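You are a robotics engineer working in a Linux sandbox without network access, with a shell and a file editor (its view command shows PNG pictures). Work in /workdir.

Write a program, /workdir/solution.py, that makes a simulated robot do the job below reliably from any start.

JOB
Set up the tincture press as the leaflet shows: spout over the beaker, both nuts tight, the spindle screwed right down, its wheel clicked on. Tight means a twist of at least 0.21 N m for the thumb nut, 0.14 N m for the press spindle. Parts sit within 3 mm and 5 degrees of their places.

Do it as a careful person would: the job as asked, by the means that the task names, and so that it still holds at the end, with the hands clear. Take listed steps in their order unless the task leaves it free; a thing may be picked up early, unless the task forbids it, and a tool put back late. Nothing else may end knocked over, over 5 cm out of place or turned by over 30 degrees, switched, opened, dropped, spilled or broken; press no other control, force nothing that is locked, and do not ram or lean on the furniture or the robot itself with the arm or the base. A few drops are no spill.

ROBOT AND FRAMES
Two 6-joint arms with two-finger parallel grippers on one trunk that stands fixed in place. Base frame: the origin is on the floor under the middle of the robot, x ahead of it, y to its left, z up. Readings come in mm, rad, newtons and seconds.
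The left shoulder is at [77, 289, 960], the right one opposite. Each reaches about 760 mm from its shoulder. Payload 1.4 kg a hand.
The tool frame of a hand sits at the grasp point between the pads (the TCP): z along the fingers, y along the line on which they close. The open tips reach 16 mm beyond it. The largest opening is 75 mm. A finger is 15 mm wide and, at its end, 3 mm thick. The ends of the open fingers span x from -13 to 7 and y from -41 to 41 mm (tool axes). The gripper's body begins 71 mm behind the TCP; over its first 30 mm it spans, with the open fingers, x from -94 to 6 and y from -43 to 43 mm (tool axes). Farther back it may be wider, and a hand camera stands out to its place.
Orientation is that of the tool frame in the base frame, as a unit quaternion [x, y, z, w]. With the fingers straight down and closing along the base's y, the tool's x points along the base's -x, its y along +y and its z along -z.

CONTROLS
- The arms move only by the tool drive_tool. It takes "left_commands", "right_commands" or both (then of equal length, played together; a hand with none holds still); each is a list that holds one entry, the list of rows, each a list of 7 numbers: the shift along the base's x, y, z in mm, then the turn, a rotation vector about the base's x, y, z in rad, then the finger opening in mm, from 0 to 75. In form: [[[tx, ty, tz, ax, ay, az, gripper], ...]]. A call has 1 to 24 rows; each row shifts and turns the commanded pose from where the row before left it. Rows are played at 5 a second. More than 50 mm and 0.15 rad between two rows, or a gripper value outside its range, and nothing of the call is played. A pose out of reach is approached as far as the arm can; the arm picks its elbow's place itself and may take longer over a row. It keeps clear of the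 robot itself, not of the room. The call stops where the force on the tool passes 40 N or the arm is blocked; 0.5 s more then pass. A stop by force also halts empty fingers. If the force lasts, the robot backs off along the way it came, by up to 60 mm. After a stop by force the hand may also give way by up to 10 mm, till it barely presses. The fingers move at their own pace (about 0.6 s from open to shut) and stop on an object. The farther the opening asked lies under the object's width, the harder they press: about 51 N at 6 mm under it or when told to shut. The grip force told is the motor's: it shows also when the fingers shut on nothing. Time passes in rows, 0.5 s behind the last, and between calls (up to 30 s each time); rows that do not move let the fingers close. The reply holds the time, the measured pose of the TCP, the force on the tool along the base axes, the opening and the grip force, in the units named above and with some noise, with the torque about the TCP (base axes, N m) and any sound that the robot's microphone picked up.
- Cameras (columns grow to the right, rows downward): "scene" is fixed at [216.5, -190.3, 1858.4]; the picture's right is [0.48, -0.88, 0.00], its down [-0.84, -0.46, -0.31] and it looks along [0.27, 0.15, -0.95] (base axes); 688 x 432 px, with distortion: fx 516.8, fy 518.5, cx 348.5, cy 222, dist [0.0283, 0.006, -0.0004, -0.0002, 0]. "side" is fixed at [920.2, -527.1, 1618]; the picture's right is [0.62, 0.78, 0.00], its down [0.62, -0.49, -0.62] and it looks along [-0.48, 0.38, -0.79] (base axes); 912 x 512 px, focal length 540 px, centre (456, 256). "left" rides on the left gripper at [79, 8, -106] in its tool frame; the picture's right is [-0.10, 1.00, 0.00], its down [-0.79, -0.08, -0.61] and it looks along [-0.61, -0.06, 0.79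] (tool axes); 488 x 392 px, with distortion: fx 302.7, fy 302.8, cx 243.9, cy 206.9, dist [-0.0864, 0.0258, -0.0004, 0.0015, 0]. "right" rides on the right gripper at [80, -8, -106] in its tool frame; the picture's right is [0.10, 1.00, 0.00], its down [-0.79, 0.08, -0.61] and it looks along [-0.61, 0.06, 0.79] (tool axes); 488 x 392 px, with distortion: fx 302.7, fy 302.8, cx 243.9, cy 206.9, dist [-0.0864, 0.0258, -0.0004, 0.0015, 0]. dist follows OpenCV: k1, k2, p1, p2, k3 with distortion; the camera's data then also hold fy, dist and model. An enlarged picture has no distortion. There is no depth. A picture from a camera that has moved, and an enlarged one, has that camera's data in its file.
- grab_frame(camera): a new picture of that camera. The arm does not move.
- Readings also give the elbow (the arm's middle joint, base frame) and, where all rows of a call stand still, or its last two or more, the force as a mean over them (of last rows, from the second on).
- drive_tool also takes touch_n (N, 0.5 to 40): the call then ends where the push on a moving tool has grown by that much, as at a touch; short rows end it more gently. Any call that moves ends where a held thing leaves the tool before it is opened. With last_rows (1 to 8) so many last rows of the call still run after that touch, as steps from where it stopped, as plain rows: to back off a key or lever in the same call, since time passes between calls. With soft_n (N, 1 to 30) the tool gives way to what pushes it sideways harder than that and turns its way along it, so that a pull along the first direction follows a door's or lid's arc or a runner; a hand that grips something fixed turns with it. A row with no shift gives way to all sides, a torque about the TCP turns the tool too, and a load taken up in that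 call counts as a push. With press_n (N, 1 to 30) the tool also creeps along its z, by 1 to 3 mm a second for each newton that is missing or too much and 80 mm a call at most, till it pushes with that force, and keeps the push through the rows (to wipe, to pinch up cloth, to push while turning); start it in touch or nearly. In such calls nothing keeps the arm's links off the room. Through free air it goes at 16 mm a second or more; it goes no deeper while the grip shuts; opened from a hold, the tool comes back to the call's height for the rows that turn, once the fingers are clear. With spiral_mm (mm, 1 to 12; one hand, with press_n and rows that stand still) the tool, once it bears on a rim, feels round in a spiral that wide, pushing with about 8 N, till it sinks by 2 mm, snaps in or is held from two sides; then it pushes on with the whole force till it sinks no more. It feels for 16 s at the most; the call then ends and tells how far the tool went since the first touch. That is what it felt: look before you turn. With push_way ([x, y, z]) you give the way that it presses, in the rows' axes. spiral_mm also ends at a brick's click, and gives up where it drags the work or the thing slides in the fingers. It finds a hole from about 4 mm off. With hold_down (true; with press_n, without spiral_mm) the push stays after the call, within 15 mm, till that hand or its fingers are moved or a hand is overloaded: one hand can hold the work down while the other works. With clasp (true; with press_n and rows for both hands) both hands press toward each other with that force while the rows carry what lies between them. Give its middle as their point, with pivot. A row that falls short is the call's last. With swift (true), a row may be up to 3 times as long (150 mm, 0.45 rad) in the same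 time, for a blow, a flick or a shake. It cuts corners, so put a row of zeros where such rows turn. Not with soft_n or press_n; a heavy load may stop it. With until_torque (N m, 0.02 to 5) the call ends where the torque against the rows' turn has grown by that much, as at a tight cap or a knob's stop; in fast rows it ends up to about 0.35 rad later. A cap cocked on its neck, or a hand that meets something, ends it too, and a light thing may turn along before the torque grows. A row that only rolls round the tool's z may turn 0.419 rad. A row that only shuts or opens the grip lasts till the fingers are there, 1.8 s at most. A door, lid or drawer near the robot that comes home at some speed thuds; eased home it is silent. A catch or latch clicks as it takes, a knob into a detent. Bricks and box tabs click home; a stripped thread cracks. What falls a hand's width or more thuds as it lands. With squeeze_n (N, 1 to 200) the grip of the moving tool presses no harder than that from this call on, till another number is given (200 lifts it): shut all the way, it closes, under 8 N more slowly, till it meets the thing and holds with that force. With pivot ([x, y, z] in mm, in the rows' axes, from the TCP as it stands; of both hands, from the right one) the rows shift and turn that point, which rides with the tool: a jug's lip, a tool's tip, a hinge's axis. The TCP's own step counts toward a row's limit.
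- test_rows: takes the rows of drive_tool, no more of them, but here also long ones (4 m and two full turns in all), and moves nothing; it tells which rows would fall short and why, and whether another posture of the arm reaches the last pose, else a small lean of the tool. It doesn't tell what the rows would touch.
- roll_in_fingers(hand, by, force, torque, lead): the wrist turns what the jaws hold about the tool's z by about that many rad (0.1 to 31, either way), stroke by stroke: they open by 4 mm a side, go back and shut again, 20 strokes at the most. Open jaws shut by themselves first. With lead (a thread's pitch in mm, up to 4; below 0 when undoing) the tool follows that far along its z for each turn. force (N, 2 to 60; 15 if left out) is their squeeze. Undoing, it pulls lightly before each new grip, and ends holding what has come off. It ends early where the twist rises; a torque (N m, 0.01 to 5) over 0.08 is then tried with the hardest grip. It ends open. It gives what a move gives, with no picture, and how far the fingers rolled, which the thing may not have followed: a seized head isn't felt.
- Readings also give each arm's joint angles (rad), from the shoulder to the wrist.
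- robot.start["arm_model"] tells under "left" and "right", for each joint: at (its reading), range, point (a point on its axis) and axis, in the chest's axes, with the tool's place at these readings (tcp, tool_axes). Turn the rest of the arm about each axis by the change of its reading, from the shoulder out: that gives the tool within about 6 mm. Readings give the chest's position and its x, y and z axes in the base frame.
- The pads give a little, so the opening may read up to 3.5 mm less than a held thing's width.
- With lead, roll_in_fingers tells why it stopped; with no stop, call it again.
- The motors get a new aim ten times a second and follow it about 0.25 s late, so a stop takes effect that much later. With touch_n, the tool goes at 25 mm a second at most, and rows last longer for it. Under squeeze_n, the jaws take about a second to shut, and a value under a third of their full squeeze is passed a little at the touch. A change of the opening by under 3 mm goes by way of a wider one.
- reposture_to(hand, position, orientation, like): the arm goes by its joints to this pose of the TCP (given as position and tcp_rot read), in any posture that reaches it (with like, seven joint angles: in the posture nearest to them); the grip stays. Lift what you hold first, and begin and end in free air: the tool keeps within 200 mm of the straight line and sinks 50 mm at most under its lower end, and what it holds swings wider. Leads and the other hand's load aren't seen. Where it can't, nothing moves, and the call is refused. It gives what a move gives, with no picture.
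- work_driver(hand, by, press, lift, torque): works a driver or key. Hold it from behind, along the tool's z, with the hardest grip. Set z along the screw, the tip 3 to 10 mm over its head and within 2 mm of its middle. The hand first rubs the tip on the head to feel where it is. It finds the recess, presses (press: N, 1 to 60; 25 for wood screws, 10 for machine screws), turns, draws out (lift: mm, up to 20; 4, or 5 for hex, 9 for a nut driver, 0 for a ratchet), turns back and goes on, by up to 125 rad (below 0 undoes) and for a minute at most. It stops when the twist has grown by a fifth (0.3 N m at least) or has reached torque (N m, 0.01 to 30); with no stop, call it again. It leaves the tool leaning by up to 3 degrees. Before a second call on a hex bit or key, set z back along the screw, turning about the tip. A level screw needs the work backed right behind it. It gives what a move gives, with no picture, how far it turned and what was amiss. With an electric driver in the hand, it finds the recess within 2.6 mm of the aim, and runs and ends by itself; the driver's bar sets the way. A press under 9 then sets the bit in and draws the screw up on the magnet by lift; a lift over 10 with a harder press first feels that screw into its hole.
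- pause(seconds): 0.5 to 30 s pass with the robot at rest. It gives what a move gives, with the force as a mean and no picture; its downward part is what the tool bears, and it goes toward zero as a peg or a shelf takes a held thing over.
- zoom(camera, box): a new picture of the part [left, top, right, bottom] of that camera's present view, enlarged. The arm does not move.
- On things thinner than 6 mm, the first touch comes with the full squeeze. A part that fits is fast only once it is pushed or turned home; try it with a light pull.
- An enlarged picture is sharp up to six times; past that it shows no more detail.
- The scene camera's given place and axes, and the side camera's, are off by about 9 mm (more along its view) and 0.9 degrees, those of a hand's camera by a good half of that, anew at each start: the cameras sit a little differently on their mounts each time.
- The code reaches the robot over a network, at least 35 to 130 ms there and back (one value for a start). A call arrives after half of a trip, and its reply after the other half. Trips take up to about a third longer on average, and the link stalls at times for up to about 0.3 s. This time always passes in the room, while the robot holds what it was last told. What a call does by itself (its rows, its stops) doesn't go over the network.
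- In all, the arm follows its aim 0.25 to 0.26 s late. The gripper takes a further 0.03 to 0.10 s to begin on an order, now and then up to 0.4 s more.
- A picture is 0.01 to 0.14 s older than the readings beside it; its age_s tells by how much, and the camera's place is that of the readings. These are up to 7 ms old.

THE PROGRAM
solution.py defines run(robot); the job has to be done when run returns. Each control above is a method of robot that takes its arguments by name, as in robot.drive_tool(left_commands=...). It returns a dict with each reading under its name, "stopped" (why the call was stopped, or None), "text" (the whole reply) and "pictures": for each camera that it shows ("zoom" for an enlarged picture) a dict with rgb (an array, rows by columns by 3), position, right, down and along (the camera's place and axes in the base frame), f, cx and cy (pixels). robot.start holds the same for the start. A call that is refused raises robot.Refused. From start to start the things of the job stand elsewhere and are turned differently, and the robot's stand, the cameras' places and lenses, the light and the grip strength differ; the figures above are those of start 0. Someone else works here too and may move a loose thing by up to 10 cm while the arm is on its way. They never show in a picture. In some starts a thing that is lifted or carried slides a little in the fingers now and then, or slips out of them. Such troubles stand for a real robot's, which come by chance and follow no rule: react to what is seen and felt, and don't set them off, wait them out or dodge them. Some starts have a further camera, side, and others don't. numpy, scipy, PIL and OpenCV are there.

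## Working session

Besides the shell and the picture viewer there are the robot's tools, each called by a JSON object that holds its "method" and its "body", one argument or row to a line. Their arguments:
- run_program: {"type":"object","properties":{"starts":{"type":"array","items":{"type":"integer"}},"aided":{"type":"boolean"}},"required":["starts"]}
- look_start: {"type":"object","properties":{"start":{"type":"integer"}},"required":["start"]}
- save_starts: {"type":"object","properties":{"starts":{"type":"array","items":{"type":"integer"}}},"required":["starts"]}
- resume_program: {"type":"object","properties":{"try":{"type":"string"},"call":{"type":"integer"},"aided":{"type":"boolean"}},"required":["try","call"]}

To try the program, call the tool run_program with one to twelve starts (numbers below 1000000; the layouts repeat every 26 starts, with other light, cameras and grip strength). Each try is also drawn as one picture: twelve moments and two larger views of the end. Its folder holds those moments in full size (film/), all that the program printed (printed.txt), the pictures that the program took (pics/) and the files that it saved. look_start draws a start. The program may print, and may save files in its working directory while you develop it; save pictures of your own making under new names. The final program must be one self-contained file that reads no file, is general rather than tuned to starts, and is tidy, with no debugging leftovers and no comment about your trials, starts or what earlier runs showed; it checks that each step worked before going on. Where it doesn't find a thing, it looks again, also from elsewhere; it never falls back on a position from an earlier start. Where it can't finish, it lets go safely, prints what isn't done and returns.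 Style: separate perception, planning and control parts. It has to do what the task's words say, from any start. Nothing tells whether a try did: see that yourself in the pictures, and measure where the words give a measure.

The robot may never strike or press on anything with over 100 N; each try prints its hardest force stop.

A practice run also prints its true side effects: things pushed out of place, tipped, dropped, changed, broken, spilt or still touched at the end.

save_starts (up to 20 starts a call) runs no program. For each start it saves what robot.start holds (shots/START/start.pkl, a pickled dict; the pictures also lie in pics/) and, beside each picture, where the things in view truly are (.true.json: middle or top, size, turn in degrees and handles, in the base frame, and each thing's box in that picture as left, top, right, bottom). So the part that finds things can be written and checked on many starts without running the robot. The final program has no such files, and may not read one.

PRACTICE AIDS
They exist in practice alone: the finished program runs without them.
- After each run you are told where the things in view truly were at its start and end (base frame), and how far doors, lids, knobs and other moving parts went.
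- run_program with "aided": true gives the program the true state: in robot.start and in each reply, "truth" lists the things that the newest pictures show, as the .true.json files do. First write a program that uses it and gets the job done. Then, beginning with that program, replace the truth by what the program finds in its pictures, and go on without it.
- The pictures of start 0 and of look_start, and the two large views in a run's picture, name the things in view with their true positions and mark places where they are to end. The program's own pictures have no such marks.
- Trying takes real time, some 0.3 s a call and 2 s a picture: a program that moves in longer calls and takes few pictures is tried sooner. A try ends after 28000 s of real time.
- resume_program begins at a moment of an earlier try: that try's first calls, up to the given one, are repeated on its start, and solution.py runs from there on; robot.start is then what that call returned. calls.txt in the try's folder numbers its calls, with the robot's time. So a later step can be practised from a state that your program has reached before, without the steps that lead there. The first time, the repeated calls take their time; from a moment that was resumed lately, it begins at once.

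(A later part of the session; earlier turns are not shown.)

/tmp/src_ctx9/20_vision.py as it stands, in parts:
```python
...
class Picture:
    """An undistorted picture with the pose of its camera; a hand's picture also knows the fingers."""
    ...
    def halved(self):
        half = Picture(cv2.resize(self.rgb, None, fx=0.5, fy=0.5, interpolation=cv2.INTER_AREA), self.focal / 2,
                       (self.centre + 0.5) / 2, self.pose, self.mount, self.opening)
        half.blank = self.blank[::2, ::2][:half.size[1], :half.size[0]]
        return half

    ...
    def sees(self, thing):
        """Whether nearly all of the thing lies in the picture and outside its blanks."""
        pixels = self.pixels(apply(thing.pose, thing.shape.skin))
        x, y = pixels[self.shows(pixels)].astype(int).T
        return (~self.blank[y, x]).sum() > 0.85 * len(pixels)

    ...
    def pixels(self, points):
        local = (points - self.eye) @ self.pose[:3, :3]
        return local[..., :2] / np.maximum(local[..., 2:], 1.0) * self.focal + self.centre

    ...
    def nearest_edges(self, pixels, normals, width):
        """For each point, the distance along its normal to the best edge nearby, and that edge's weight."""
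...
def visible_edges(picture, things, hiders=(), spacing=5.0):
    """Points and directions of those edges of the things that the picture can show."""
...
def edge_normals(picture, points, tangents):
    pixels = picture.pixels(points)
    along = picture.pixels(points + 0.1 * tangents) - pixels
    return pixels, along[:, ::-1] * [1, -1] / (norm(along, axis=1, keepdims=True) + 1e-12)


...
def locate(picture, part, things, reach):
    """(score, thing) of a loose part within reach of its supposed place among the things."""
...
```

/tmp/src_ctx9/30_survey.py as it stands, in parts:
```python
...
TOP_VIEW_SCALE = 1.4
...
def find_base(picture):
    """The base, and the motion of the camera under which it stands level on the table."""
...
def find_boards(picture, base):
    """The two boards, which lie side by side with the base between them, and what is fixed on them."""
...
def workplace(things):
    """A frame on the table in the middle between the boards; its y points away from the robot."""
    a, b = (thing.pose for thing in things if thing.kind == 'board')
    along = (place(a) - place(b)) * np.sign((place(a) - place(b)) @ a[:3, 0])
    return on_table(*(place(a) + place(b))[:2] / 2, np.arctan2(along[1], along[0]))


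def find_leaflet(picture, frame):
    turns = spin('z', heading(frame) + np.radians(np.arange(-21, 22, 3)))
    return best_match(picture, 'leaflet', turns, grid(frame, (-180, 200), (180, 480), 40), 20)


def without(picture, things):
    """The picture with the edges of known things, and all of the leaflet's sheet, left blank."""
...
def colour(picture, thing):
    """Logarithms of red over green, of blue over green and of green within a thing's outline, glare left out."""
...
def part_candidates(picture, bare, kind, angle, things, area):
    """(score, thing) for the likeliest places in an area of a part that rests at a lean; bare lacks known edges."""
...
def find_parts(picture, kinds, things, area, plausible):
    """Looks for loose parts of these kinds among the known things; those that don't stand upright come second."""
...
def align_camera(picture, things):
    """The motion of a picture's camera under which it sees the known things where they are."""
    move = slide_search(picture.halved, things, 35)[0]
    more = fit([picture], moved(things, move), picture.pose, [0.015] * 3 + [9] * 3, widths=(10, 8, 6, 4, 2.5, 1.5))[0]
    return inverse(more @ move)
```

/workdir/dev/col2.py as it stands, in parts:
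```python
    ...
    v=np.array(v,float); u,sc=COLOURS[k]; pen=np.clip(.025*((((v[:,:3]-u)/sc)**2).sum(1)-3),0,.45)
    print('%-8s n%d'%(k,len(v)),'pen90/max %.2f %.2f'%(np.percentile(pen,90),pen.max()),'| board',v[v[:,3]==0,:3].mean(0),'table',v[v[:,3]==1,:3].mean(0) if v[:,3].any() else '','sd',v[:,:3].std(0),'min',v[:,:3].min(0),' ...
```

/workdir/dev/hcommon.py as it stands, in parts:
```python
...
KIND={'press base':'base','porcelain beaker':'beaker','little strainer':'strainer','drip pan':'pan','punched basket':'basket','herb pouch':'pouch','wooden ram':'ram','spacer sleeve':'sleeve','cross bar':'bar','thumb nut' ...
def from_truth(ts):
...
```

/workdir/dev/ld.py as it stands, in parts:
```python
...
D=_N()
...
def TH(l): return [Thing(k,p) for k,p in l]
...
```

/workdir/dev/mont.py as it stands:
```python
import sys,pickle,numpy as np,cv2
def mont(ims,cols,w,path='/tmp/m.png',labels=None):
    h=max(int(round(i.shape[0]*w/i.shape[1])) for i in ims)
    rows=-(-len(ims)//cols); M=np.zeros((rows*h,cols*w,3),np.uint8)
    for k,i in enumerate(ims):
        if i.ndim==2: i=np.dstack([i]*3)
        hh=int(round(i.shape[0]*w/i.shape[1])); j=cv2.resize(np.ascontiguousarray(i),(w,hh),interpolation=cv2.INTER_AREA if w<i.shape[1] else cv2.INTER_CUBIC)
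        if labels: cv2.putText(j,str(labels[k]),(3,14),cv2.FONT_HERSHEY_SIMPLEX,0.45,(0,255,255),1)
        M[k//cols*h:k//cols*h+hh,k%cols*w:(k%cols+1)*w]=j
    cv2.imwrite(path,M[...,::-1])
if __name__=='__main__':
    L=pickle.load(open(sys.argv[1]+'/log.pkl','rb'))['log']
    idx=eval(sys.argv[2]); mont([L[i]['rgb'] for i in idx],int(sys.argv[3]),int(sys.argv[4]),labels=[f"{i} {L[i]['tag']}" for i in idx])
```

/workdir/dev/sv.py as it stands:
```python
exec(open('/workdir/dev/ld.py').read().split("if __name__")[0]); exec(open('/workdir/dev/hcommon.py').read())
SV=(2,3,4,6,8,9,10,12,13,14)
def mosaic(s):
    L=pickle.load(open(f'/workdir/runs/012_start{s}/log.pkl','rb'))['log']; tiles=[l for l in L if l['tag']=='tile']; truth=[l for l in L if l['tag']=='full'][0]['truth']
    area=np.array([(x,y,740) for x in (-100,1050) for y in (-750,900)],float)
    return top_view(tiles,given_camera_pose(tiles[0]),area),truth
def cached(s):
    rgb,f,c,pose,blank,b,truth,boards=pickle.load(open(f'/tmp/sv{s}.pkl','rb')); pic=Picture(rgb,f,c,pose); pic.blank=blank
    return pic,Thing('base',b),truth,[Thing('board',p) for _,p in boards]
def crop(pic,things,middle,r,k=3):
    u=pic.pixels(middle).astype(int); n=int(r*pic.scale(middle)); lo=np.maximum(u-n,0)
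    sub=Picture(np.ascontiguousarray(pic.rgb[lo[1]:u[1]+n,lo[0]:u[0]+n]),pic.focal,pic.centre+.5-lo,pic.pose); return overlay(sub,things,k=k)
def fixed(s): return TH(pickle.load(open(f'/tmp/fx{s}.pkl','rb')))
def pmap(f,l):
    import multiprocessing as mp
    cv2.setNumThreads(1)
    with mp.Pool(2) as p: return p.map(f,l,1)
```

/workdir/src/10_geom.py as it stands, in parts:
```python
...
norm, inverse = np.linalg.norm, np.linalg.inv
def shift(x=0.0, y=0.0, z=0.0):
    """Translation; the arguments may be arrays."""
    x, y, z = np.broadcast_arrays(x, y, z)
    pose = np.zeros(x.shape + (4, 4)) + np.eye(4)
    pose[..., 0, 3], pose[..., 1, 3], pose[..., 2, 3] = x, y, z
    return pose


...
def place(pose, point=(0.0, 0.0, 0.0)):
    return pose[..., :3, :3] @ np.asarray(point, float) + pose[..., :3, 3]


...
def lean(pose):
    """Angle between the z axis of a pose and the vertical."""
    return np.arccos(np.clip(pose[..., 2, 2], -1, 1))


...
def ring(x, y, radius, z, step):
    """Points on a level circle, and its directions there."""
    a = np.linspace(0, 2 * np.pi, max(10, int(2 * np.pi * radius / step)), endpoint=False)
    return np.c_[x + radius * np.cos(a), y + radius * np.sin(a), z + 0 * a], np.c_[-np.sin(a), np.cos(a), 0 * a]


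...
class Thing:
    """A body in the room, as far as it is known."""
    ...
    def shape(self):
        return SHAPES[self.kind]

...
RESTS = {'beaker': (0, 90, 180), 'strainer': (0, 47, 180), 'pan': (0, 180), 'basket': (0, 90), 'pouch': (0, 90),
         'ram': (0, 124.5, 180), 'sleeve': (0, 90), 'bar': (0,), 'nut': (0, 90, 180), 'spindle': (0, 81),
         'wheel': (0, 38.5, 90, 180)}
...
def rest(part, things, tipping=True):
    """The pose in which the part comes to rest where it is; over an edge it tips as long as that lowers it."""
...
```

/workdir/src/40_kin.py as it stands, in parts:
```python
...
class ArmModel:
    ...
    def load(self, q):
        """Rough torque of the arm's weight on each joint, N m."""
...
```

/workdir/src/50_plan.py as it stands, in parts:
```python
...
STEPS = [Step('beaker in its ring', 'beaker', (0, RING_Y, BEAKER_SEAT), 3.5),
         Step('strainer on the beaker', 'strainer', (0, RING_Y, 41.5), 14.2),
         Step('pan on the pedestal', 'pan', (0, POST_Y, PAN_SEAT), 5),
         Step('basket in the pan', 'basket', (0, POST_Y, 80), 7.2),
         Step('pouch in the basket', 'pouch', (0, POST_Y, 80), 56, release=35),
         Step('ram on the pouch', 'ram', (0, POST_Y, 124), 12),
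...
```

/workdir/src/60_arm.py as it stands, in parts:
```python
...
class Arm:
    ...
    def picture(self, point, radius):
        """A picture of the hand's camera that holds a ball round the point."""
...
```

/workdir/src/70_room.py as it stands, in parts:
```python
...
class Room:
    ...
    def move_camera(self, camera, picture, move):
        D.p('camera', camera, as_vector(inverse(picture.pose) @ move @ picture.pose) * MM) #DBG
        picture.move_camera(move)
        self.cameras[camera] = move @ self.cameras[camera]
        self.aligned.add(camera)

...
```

```bash
cd /workdir; cat dev/h10.py; cat > dev/tv.py <<'EOF'
# the survey and search on recorded views: tv.py "[starts]"
exec(open('/workdir/dev/sv.py').read())
VS=(0,10,27,31,33,36,37,39,41,62)
def views(s):
    V,truth=pickle.load(open(f'/workdir/runs/031_start{s}/views.pkl','rb')); out=[]
    for cam,png,f,c,pose,bl in V:
        p=Picture(cv2.imdecode(png,1),f,c,pose); p.blank=np.unpackbits(bl)[:p.blank.size].reshape(p.blank.shape)>0; out.append((cam,p))
    T={}
    for t in truth: T[(t['name'],tuple(t['centre']))]=t
    return out,[t for t in T.values() if t['name'] in KIND]
def prepared(s):
    V,truth=views(s); f=f'/tmp/tv{s}.pkl'
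    if not os.path.exists(f):
        pic=V[0][1]; base,move=find_base(pic); pic.move_camera(move); fx=find_boards(pic,base); th=[base,*fx,find_leaflet(pic,workplace(fx))[1]]
        mv={'scene':move}
        for cam,p in V[1:]:
            if cam not in mv: mv[cam]=align_camera(p,th)
        pickle.dump((mv,[(t.kind,t.pose) for t in th]),open(f,'wb')); V,truth=views(s)
    mv,th=pickle.load(open(f,'rb')); th=TH(th)
    for cam,p in V: p.move_camera(mv[cam])
    b=[t for t in truth if t['name']=='press base'][0]; off=place(th[0].pose)-b['centre']; off[2]=0
    return V,th,truth,off
def nm(x,truth,off):
    t=min(truth,key=lambda t:norm((x.middle-off-t['centre'])[:2])); d=norm((x.middle-off-t['centre'])[:2])
    return ('!'+KIND[t['name']][:4] if KIND[t['name']]!=x.kind else ('/%d:%d'%(np.degrees(lean(x.pose)),t['tilt']) if max(np.degrees(lean(x.pose)),t['tilt'])>3 else '')+('d%d'%d if d>7 else '')) if d<18 else '!-'
def one(s):
    V,th,truth,off=prepared(s); F=workplace(th); t=time.time(); txt=f'{s}:'
    for cam,pic in V:
        miss=list((Counter(st.kind for st in STEPS)-Counter(x.kind for x in th)).elements())
        if not miss: break
        f=find_parts(pic,miss,th,(F,(-560,-240),(560,400)),lambda t:True); th+=f; txt+=' ['+cam+']'
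        for x in f: txt+=' %s%.2f%s'%(x.kind[:4],x.score,nm(x,truth,off))
        bad=sorted([(a,b) for a,b in D.rivals if '!' in nm(b,truth,off) and a>.38],key=lambda e:-e[0])[:3]
        txt+=' BAD'*bool(bad)+''.join(' %s%.2f%s/%d'%(b.kind[:4],a,nm(b,truth,off),np.degrees(lean(b.pose))) for a,b in bad)
    print(txt,'n=%d'%sum(x.kind in RESTS for x in th),'%.0fs'%(time.time()-t),flush=True)
if __name__=='__main__': pmap(one,VS if len(sys.argv)<2 else eval(sys.argv[1]))
EOF
sed -i 's/^D=_N()/D=_N()/' dev/ld.py; export OMP_NUM_THREADS=1; time python3 dev/tv.py
```

```text
def run(robot):
    job=Job(robot); out=[]; T={}
    _c=D.call
    def call(name,args,reply):
        _c(name,args,reply)
        for t in reply.get('truth') or []: T[t['name'],tuple(t['centre'])]=t
    D.call=call
    for camera,p in job.fixed_views(WHOLE_TABLE):
        out.append((camera,cv2.imencode('.png',p.rgb)[1],p.focal,p.centre+.5,p.pose,np.packbits(p.blank)))
    pickle.dump((out,list(T.values())),open('views.pkl','wb')); print(D.n)
0: [scene] beak0.86 nut0.86 slee0.85 bar0.81 slee0.80 ram0.79 nut0.76 stra0.70 spin0.61 pouc0.60 whee0.57 pan0.51 bask0.49!- BAD bask0.49!-/87 bask0.48!-/90 stra0.45!beak/0 n=13 130s
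10: [scene] bar0.85 nut0.76 slee0.75 slee0.74 stra0.67/24:25 pouc0.66 pan0.65 spin0.64 whee0.57 beak0.56!- BAD beak0.56!-/93 bask0.47!-/86 nut0.44!-/90 [side] ram0.57 [scene] bask0.63/10:13 nut0.45!- BAD nut0.45!-/89 n=13 249s
27: [scene] beak0.86 nut0.85 slee0.83 slee0.81 bar0.81 nut0.73 stra0.73 bask0.72 ram0.71 pouc0.69 spin0.60 pan0.58 whee0.52 BAD beak0.57!stra/1 spin0.55!stra/1 nut0.46!stra/0 n=13 70s
31: [scene] beak0.82 bar0.82 slee0.79 slee0.76 stra0.73 nut0.73 nut0.72 ram0.72 bask0.66 spin0.65 pouc0.64 pan0.57 whee0.52 BAD beak0.52!stra/0 pouc0.49!beak/0 nut0.44!stra/0 n=13 102s
33: [scene] beak0.82 bar0.79 slee0.77 ram0.77 nut0.76 slee0.74 stra0.73 nut0.71 spin0.63 pouc0.61 bask0.58 pan0.56 whee0.48 BAD pouc0.55!beak/1 beak0.50!stra/1 nut0.45!bar/0 n=13 144s
Still running in the background as job /tmp/bash_jobs.1000/d8336d0ef3f7 (pid 9892).
```

```bash
tail -n 5 /tmp/bash_jobs.1000/d8336d0ef3f7/stdout; cat /tmp/bash_jobs.1000/d8336d0ef3f7/stderr; cd /workdir; cat > /tmp/t.py <<'EOF'
exec(open('/workdir/dev/tv.py').read().split("if __name__")[0])
out=[]
for s in (0,10):
    V,th,truth,off=prepared(s)
    for cam,p in V[:2]: 
        im=p.rgb.copy(); im[p.blank]=im[p.blank]//3; out.append(im)
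mont(out,2,950)
EOF
python3 /tmp/t.py
```

```text
36: [scene] beak0.87 bar0.86 nut0.81 slee0.80 slee0.77 spin0.73 stra0.68/26:25 ram0.64 pouc0.55 whee0.54 pan0.51 nut0.50!- bask0.48!- BAD nut0.50!-/81 stra0.48!beak/0 bask0.48!-/83 n=13 81s
37: [scene] slee0.83 ram0.81 beak0.81 nut0.78 bar0.77 nut0.73 stra0.70 slee0.69 pouc0.68 bask0.66/13:14 spin0.60 whee0.56 pan0.56 BAD spin0.56!stra/1 pouc0.52!beak/2 beak0.49!stra/1 n=13 59s
39: [scene] beak0.86 bar0.81 nut0.77 ram0.77 nut0.77 bask0.76 slee0.75 pouc0.63 stra0.62/24:22 spin0.58 pan0.55 slee0.49/89:90d9 whee0.48 BAD beak0.45!stra/11 stra0.44!beak/0 slee0.41!bar/1 n=13 68s
41: [scene] beak0.89 bask0.78 ram0.77/12:14 slee0.75 nut0.74 slee0.73 bar0.71 stra0.70 pouc0.68 nut0.65/11:6 spin0.61 pan0.57 whee0.54 BAD stra0.54!beak/2 beak0.49!stra/0 nut0.45!bar/0 n=13 64s
62: [scene] bar0.84 beak0.82 slee0.75 slee0.71 nut0.68 stra0.68/25:25 spin0.66 pan0.64 pouc0.62 nut0.51!- whee0.51 BAD nut0.51!-/90 stra0.43!beak/2 bar0.43!-/5 [side] ram0.63 bask0.50!- BAD bask0.50!-/89 bask0.44!-/89 bask0.40!-/93 n=13 76s

real	13m34.461s
user	24m42.986s
sys	0m13.865s
```

View /tmp/m.png

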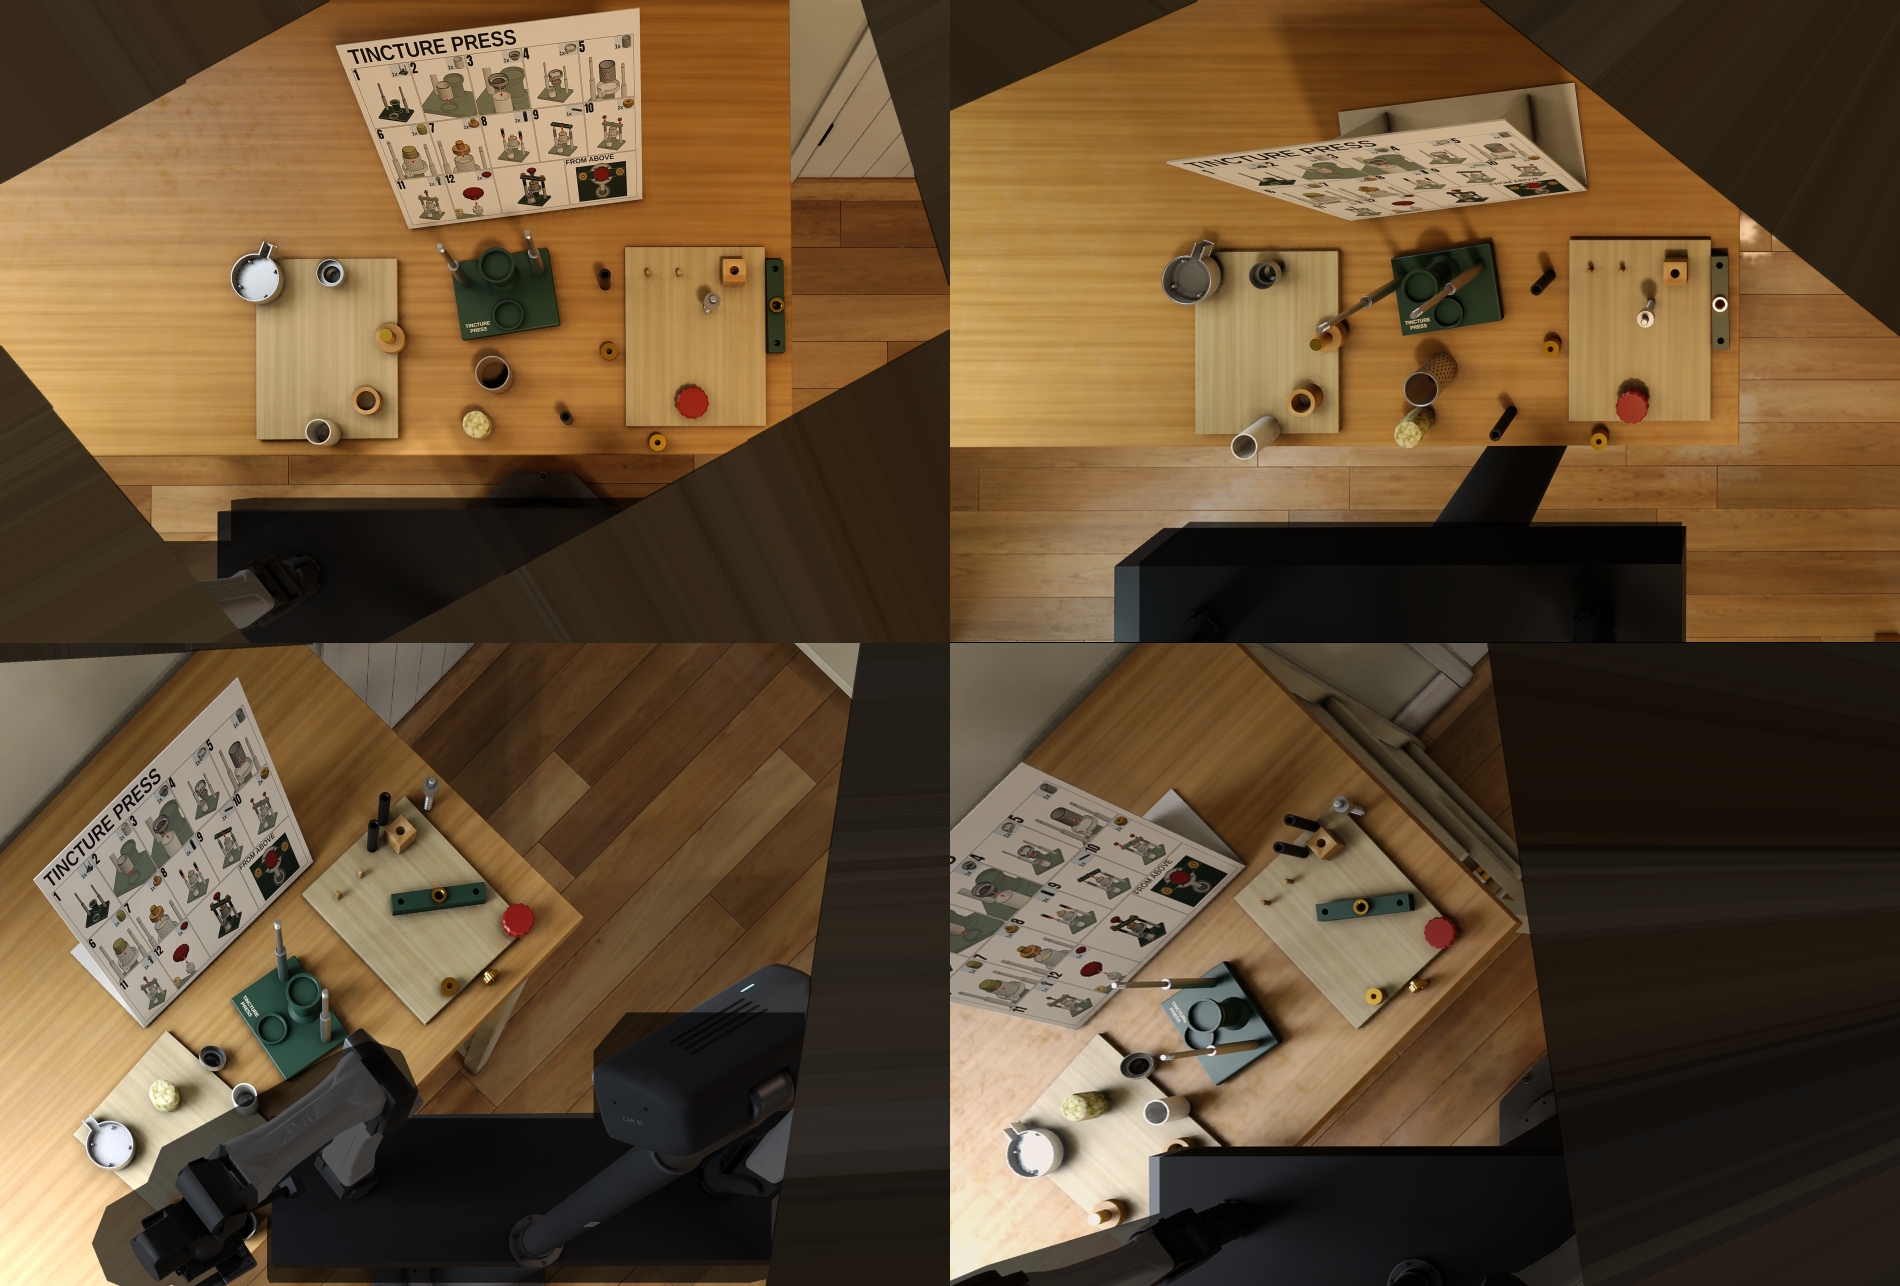

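```bash
cd /workdir; cat > dev/tv2.py <<'EOF'
exec(open('/workdir/dev/tv.py').read().split("if __name__")[0])
def one(s):
    V,th,truth,off=prepared(s); F=workplace(th); out=[]; area=(F,(-560,-240),(560,400))
    real=[]
    for t in truth:
        k=KIND[t['name']]
        if k in RESTS:
            x=from_truth([t])[0]; x.pose=shift(*off)@x.pose
            if t['tilt']>60: x.lying=True
            else: x.pose=rest(x,th)
            real.append(x)
    for i,(cam,pic) in enumerate(V[:2]):
        known=[]
        for x in real:
            if not hasattr(x,'lying') and pic.sees(x):
                sc,y=locate(pic,x,th,8); known.append(y); out.append((i,'true',sc,y.kind,y.pose))
        bare=without(pic,th+known)
        for k in ('basket','beaker','nut','sleeve','pouch'):
            global likeness
            keep=likeness; likeness=lambda *a:0
            for sc,y in part_candidates(pic,bare,k,np.pi/2,th+known,area): out.append((i,'lying' if '!' not in nm(y,truth,off) else 'false',sc,y.kind,y.pose))
            likeness=keep
    pickle.dump(out,open(f'/tmp/tv2_{s}.pkl','wb'))
pmap(one,VS)
EOF
export OMP_NUM_THREADS=1; time python3 dev/tv2.py
```

```text
real	9m22.682s
user	17m48.877s
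sys	0m8.526s
```

```bash
cd /workdir; cat > dev/tv3.py <<'EOF'
exec(open('/workdir/dev/tv.py').read().split("if __name__")[0])
def feats(pic,bare,x,th):
    P_,T_=visible_edges(pic,[x],[t for t in th if t.kind!='board' and norm(t.middle-x.middle)<300]); px,n=edge_normals(pic,P_,T_)
    w=pic.nearest_edges(px,n,1.2)[1]; wb=bare.nearest_edges(px,n,1.2)[1]
    a=np.arctan2(*(px-pic.pixels(x.middle)).T); ph=np.arange(12)*np.pi/6
    def half(w):
        k=np.maximum(np.cos(a-ph[:,None]),0); return ((k*w).sum(1)/(k.sum(1)+1e-6)).min()
    an=np.arctan2(*n.T); k=np.cos(an-ph[:6,None])**4
    return w.mean(),wb.mean(),half(w),half(wb),((k*wb).sum(1)/(k.sum(1)+1e-6)).min()
def one(s):
    V,th,truth,off=prepared(s); F=workplace(th); R=[]; bare=[without(p,th) for _,p in V[:2]]
    for i,tag,sc,k,pose in pickle.load(open(f'/tmp/tv2_{s}.pkl','rb')):
        x=Thing(k,pose); pic=V[i][1]
        if tag=='false' and sc<.45: continue
        b=[colour(pic,t) for t in th if t.kind=='board']; b=[c for c in b if c is not None]; c=colour(pic,x)
        R.append(dict(s=s,i=i,tag=tag,sc=sc,k=k,f=feats(pic,bare[i],x,th),col=None if c is None or not b else c-np.mean(b,0),lik=likeness(pic,x,th),at=place(inverse(F),x.middle),im=crop(pic,[x],x.middle,55,2),pose=pose))
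    return R
R=sum(pmap(one,VS),[]); pickle.dump(R,open('/tmp/tv3.pkl','wb'))
for tag in ('true','lying','false'):
    A=np.array([(r['sc'],*r['f'],r['lik']) for r in R if r['tag']==tag]); print(tag,len(A)); print(np.percentile(A,[0,3,10,50,90,97,100],axis=0))
Fa=sorted([r for r in R if r['tag']=='false'],key=lambda r:-(r['sc']+r['lik']))[:20]+[r for r in R if r['tag']=='lying'][:8]
for r in Fa: print(r['tag'],r['s'],r['i'],r['k'],'%.2f %.2f'%(r['sc'],r['lik']),np.array(r['f']),r['at'].round())
mont([r['im'] for r in Fa],7,270,labels=['%d %s %.2f'%(r['s'],r['k'],r['sc']) for r in Fa])
EOF
export OMP_NUM_THREADS=1; time python3 dev/tv3.py
```

```text
true 233
[[ 0.29  0.32  0.24  0.23  0.22  0.07 -0.45]
 [ 0.49  0.5   0.46  0.38  0.32  0.4  -0.1 ]
 [ 0.55  0.56  0.53  0.45  0.42  0.46 -0.05]
 [ 0.7   0.7   0.69  0.62  0.58  0.63  0.  ]
 [ 0.85  0.85  0.81  0.79  0.74  0.76 -0.  ]
 [ 0.87  0.87  0.85  0.83  0.8   0.82  0.  ]
 [ 0.93  0.93  0.93  0.92  0.92  0.92  0.  ]]
lying 8
[[ 0.29  0.27  0.21  0.03  0.03  0.05 -0.45]
 [ 0.29  0.29  0.22  0.06  0.05  0.06 -0.38]
 [ 0.3   0.32  0.25  0.13  0.1   0.1  -0.2 ]
 [ 0.38  0.38  0.39  0.26  0.23  0.22 -0.  ]
 [ 0.58  0.58  0.58  0.38  0.37  0.49  0.  ]
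 [ 0.63  0.63  0.61  0.39  0.38  0.5  -0.  ]
 [ 0.64  0.65  0.62  0.39  0.39  0.51  0.  ]]
false 364
[[ 0.45  0.42  0.    0.    0.    0.   -0.45]
 [ 0.45  0.46  0.01  0.    0.    0.   -0.45]
 [ 0.47  0.47  0.05  0.01  0.    0.   -0.45]
 [ 0.55  0.57  0.51  0.07  0.04  0.03 -0.19]
 [ 0.64  0.66  0.61  0.35  0.34  0.27 -0.  ]
 [ 0.69  0.73  0.66  0.46  0.43  0.39  0.  ]
 [ 0.82  0.98  0.75  0.61  0.57  0.57  0.  ]]
false 27 1 nut 0.77 -0.04 [0.77 0.   0.61 0.   0.  ] [  5. -51.  19.]
false 33 1 nut 0.73 -0.00 [0.71 0.45 0.07 0.07 0.  ] [353. 169.  15.]
false 31 1 beaker 0.73 -0.01 [0.68 0.68 0.27 0.27 0.24] [572. -88.  28.]
false 33 1 nut 0.71 -0.00 [0.71 0.42 0.26 0.26 0.  ] [-224.  173.   15.]
false 33 1 nut 0.70 -0.00 [0.7  0.42 0.24 0.24 0.  ] [-294.  170.   15.]
false 33 1 nut 0.72 -0.04 [0.73 0.28 0.03 0.02 0.05] [403. 157.  23.]
false 39 1 nut 0.82 -0.15 [0.84 0.01 0.   0.   0.  ] [136. 174.  19.]
false 39 0 nut 0.69 -0.02 [0.7  0.34 0.12 0.05 0.07] [362. 155.  23.]
false 39 0 nut 0.68 -0.00 [0.68 0.32 0.03 0.02 0.12] [395. 153.  23.]
false 39 1 nut 0.67 -0.00 [0.67 0.67 0.26 0.26 0.02] [  46. -225.   15.]
false 27 0 nut 0.69 -0.02 [0.68 0.69 0.4  0.4  0.01] [ 401. -247.   15.]
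false 31 0 basket 0.74 -0.08 [0.75 0.75 0.56 0.56 0.  ] [534. 312.  29.]
false 33 1 nut 0.72 -0.06 [0.73 0.28 0.02 0.02 0.07] [318. 157.  23.]
false 27 0 nut 0.67 -0.02 [0.66 0.66 0.41 0.41 0.01] [ 309. -249.   15.]
false 39 1 nut 0.64 -0.00 [0.66 0.24 0.11 0.04 0.  ] [254. 260.  19.]
false 41 0 nut 0.63 -0.00 [0.64 0.33 0.   0.   0.  ] [-337. -167.   15.]
false 0 0 beaker 0.63 -0.00 [0.63 0.63 0.29 0.29 0.  ] [559. 356.  22.]
false 10 0 beaker 0.63 -0.00 [0.63 0.55 0.18 0.01 0.15] [-174.  215.   22.]
false 0 0 beaker 0.63 -0.00 [0.63 0.63 0.27 0.27 0.01] [560. 358.  22.]
false 62 0 beaker 0.63 -0.00 [0.63 0.63 0.36 0.36 0.  ] [575. 293.  22.]
lying 31 0 basket 0.29 -0.00 [0.35 0.35 0.18 0.17 0.12] [-409. -134.   37.]
lying 36 0 pouch 0.30 -0.10 [0.27 0.27 0.17 0.17 0.18] [-250.   67.   32.]
lying 36 1 pouch 0.40 -0.45 [0.39 0.39 0.29 0.29 0.27] [-247.   72.   32.]
lying 39 0 sleeve 0.56 -0.00 [0.56 0.56 0.39 0.39 0.49] [166. 162.  10.]
lying 39 0 sleeve 0.34 -0.00 [0.37 0.21 0.24 0.13 0.05] [176. 157.  14.]
lying 39 1 sleeve 0.64 -0.00 [0.65 0.62 0.38 0.36 0.51] [164. 150.  14.]
lying 41 1 basket 0.38 -0.01 [0.39 0.39 0.03 0.03 0.15] [-278.   88.   37.]
lying 62 1 nut 0.39 -0.00 [0.38 0.38 0.34 0.34 0.38] [ 301. -183.   15.]
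real	0m33.806s
user	0m49.472s
sys	0m11.061s
```

View /tmp/m.png

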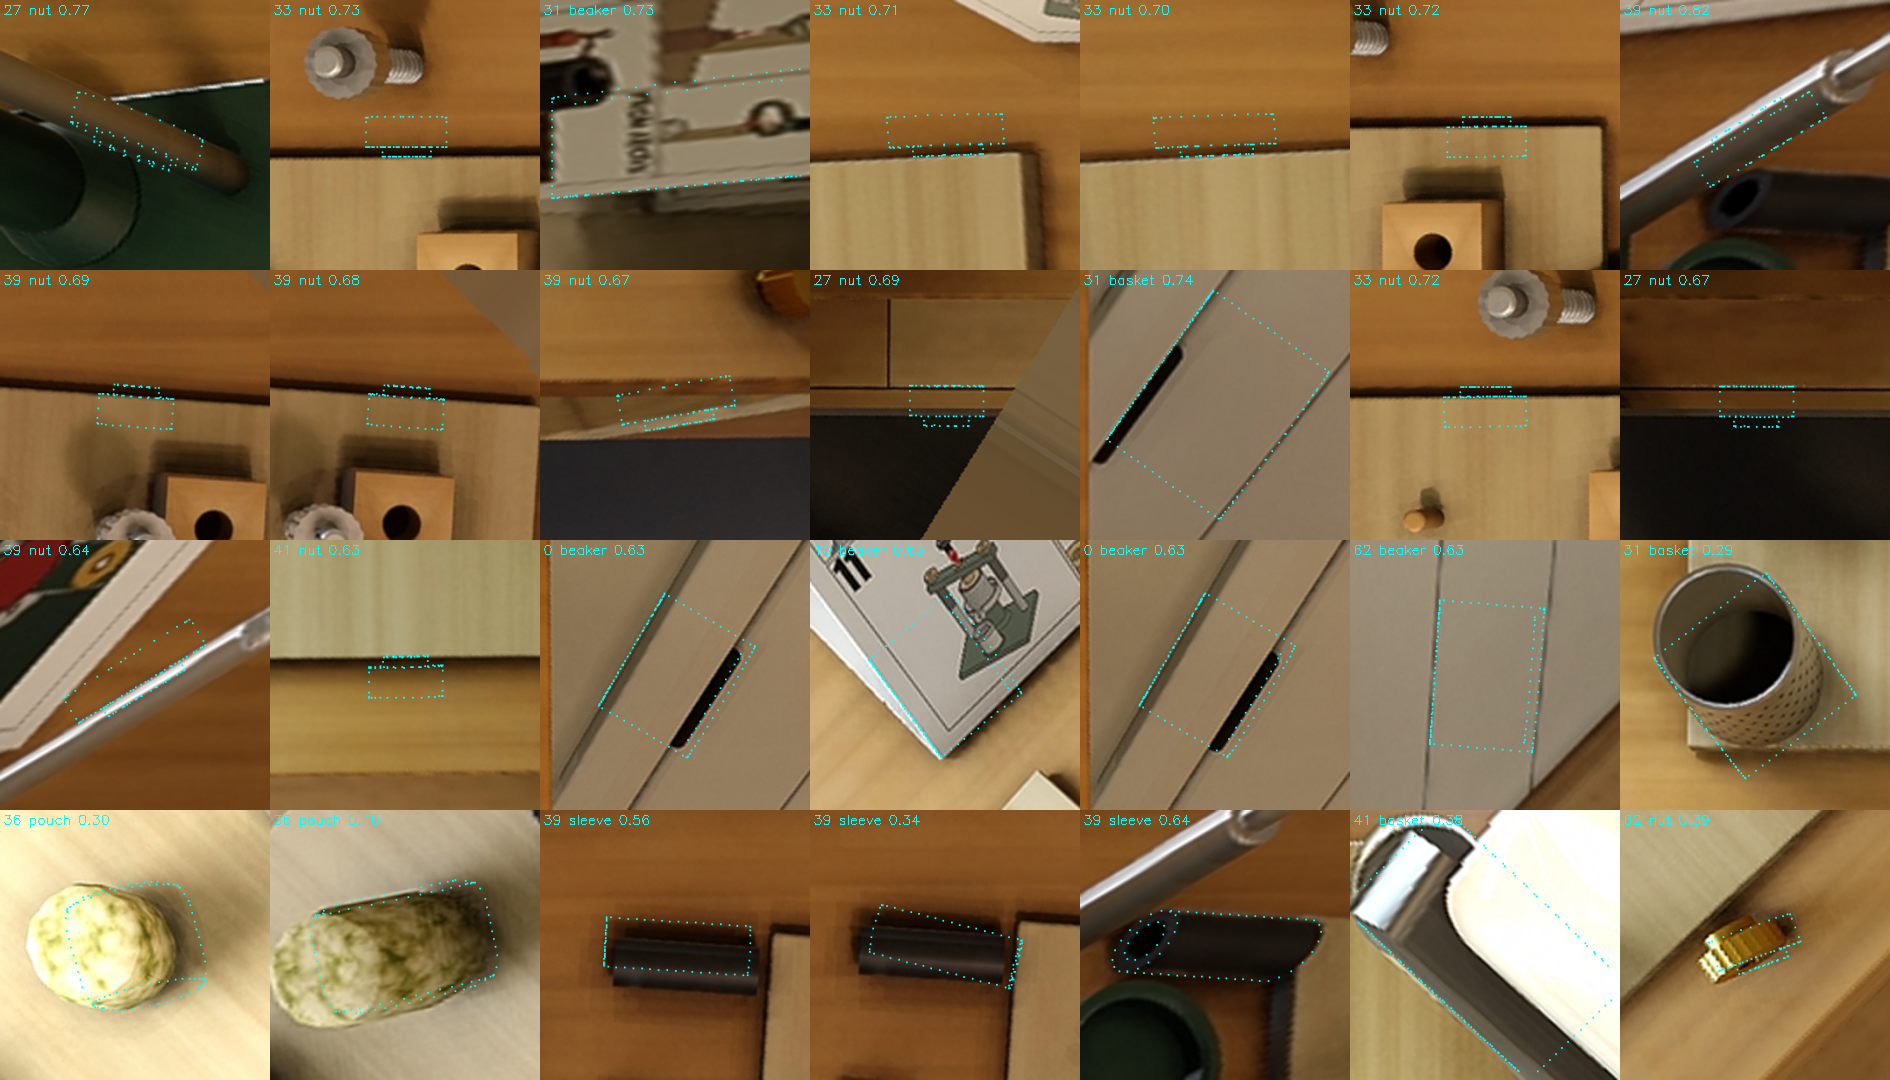

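```bash
cd /workdir; cat > /tmp/t.py <<'EOF'
exec(open('/workdir/dev/tv.py').read().split("if __name__")[0])
def novelty(picture, distance=70):
    image = np.log(cv2.GaussianBlur(picture.halved.rgb.astype(np.float32), (0, 0), 1.0) + 25)
    reach = int(distance * TOP_VIEW_SCALE / 2)
    padded, (rows, columns) = cv2.copyMakeBorder(image, *[reach] * 4, cv2.BORDER_REPLICATE), image.shape[:2]
    least = np.full((rows, columns), np.inf, np.float32)
    for x, y, _ in np.round(ring(reach, reach, reach, 0, 2.0)[0]).astype(int):
        change = cv2.transform(cv2.absdiff(image, padded[y:y + rows, x:x + columns]), np.ones((1, 3)) / 3)
        least = np.minimum(least, cv2.blur(change, (11, 11)))
    return least
out=[]
for s,i in ((62,0),(39,0),(33,1),(10,0)):
    V,th,truth,off=prepared(s); t=time.time(); n=novelty(V[i][1]); print(time.time()-t,np.median(n),V[i][1].size)
    im=V[i][1].halved.rgb.copy(); m=np.clip(n/0.08,0,1)[...,None]; im=(im*m+np.array([0,0,90])*(1-m)).astype(np.uint8); im[(n>0.05)^(cv2.erode((n>0.05).astype(np.uint8),np.ones((3,3)))>0)]=(0,255,0); out.append(im)
mont(out,2,950)
EOF
python3 /tmp/t.py
```

```text
1.6533243656158447 0.018332167 [2380 1610]
1.698948621749878 0.012880944 [2380 1610]
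1.616260051727295 0.01613323 [2378 1608]
1.6048476696014404 0.019840116 [2380 1610]
```

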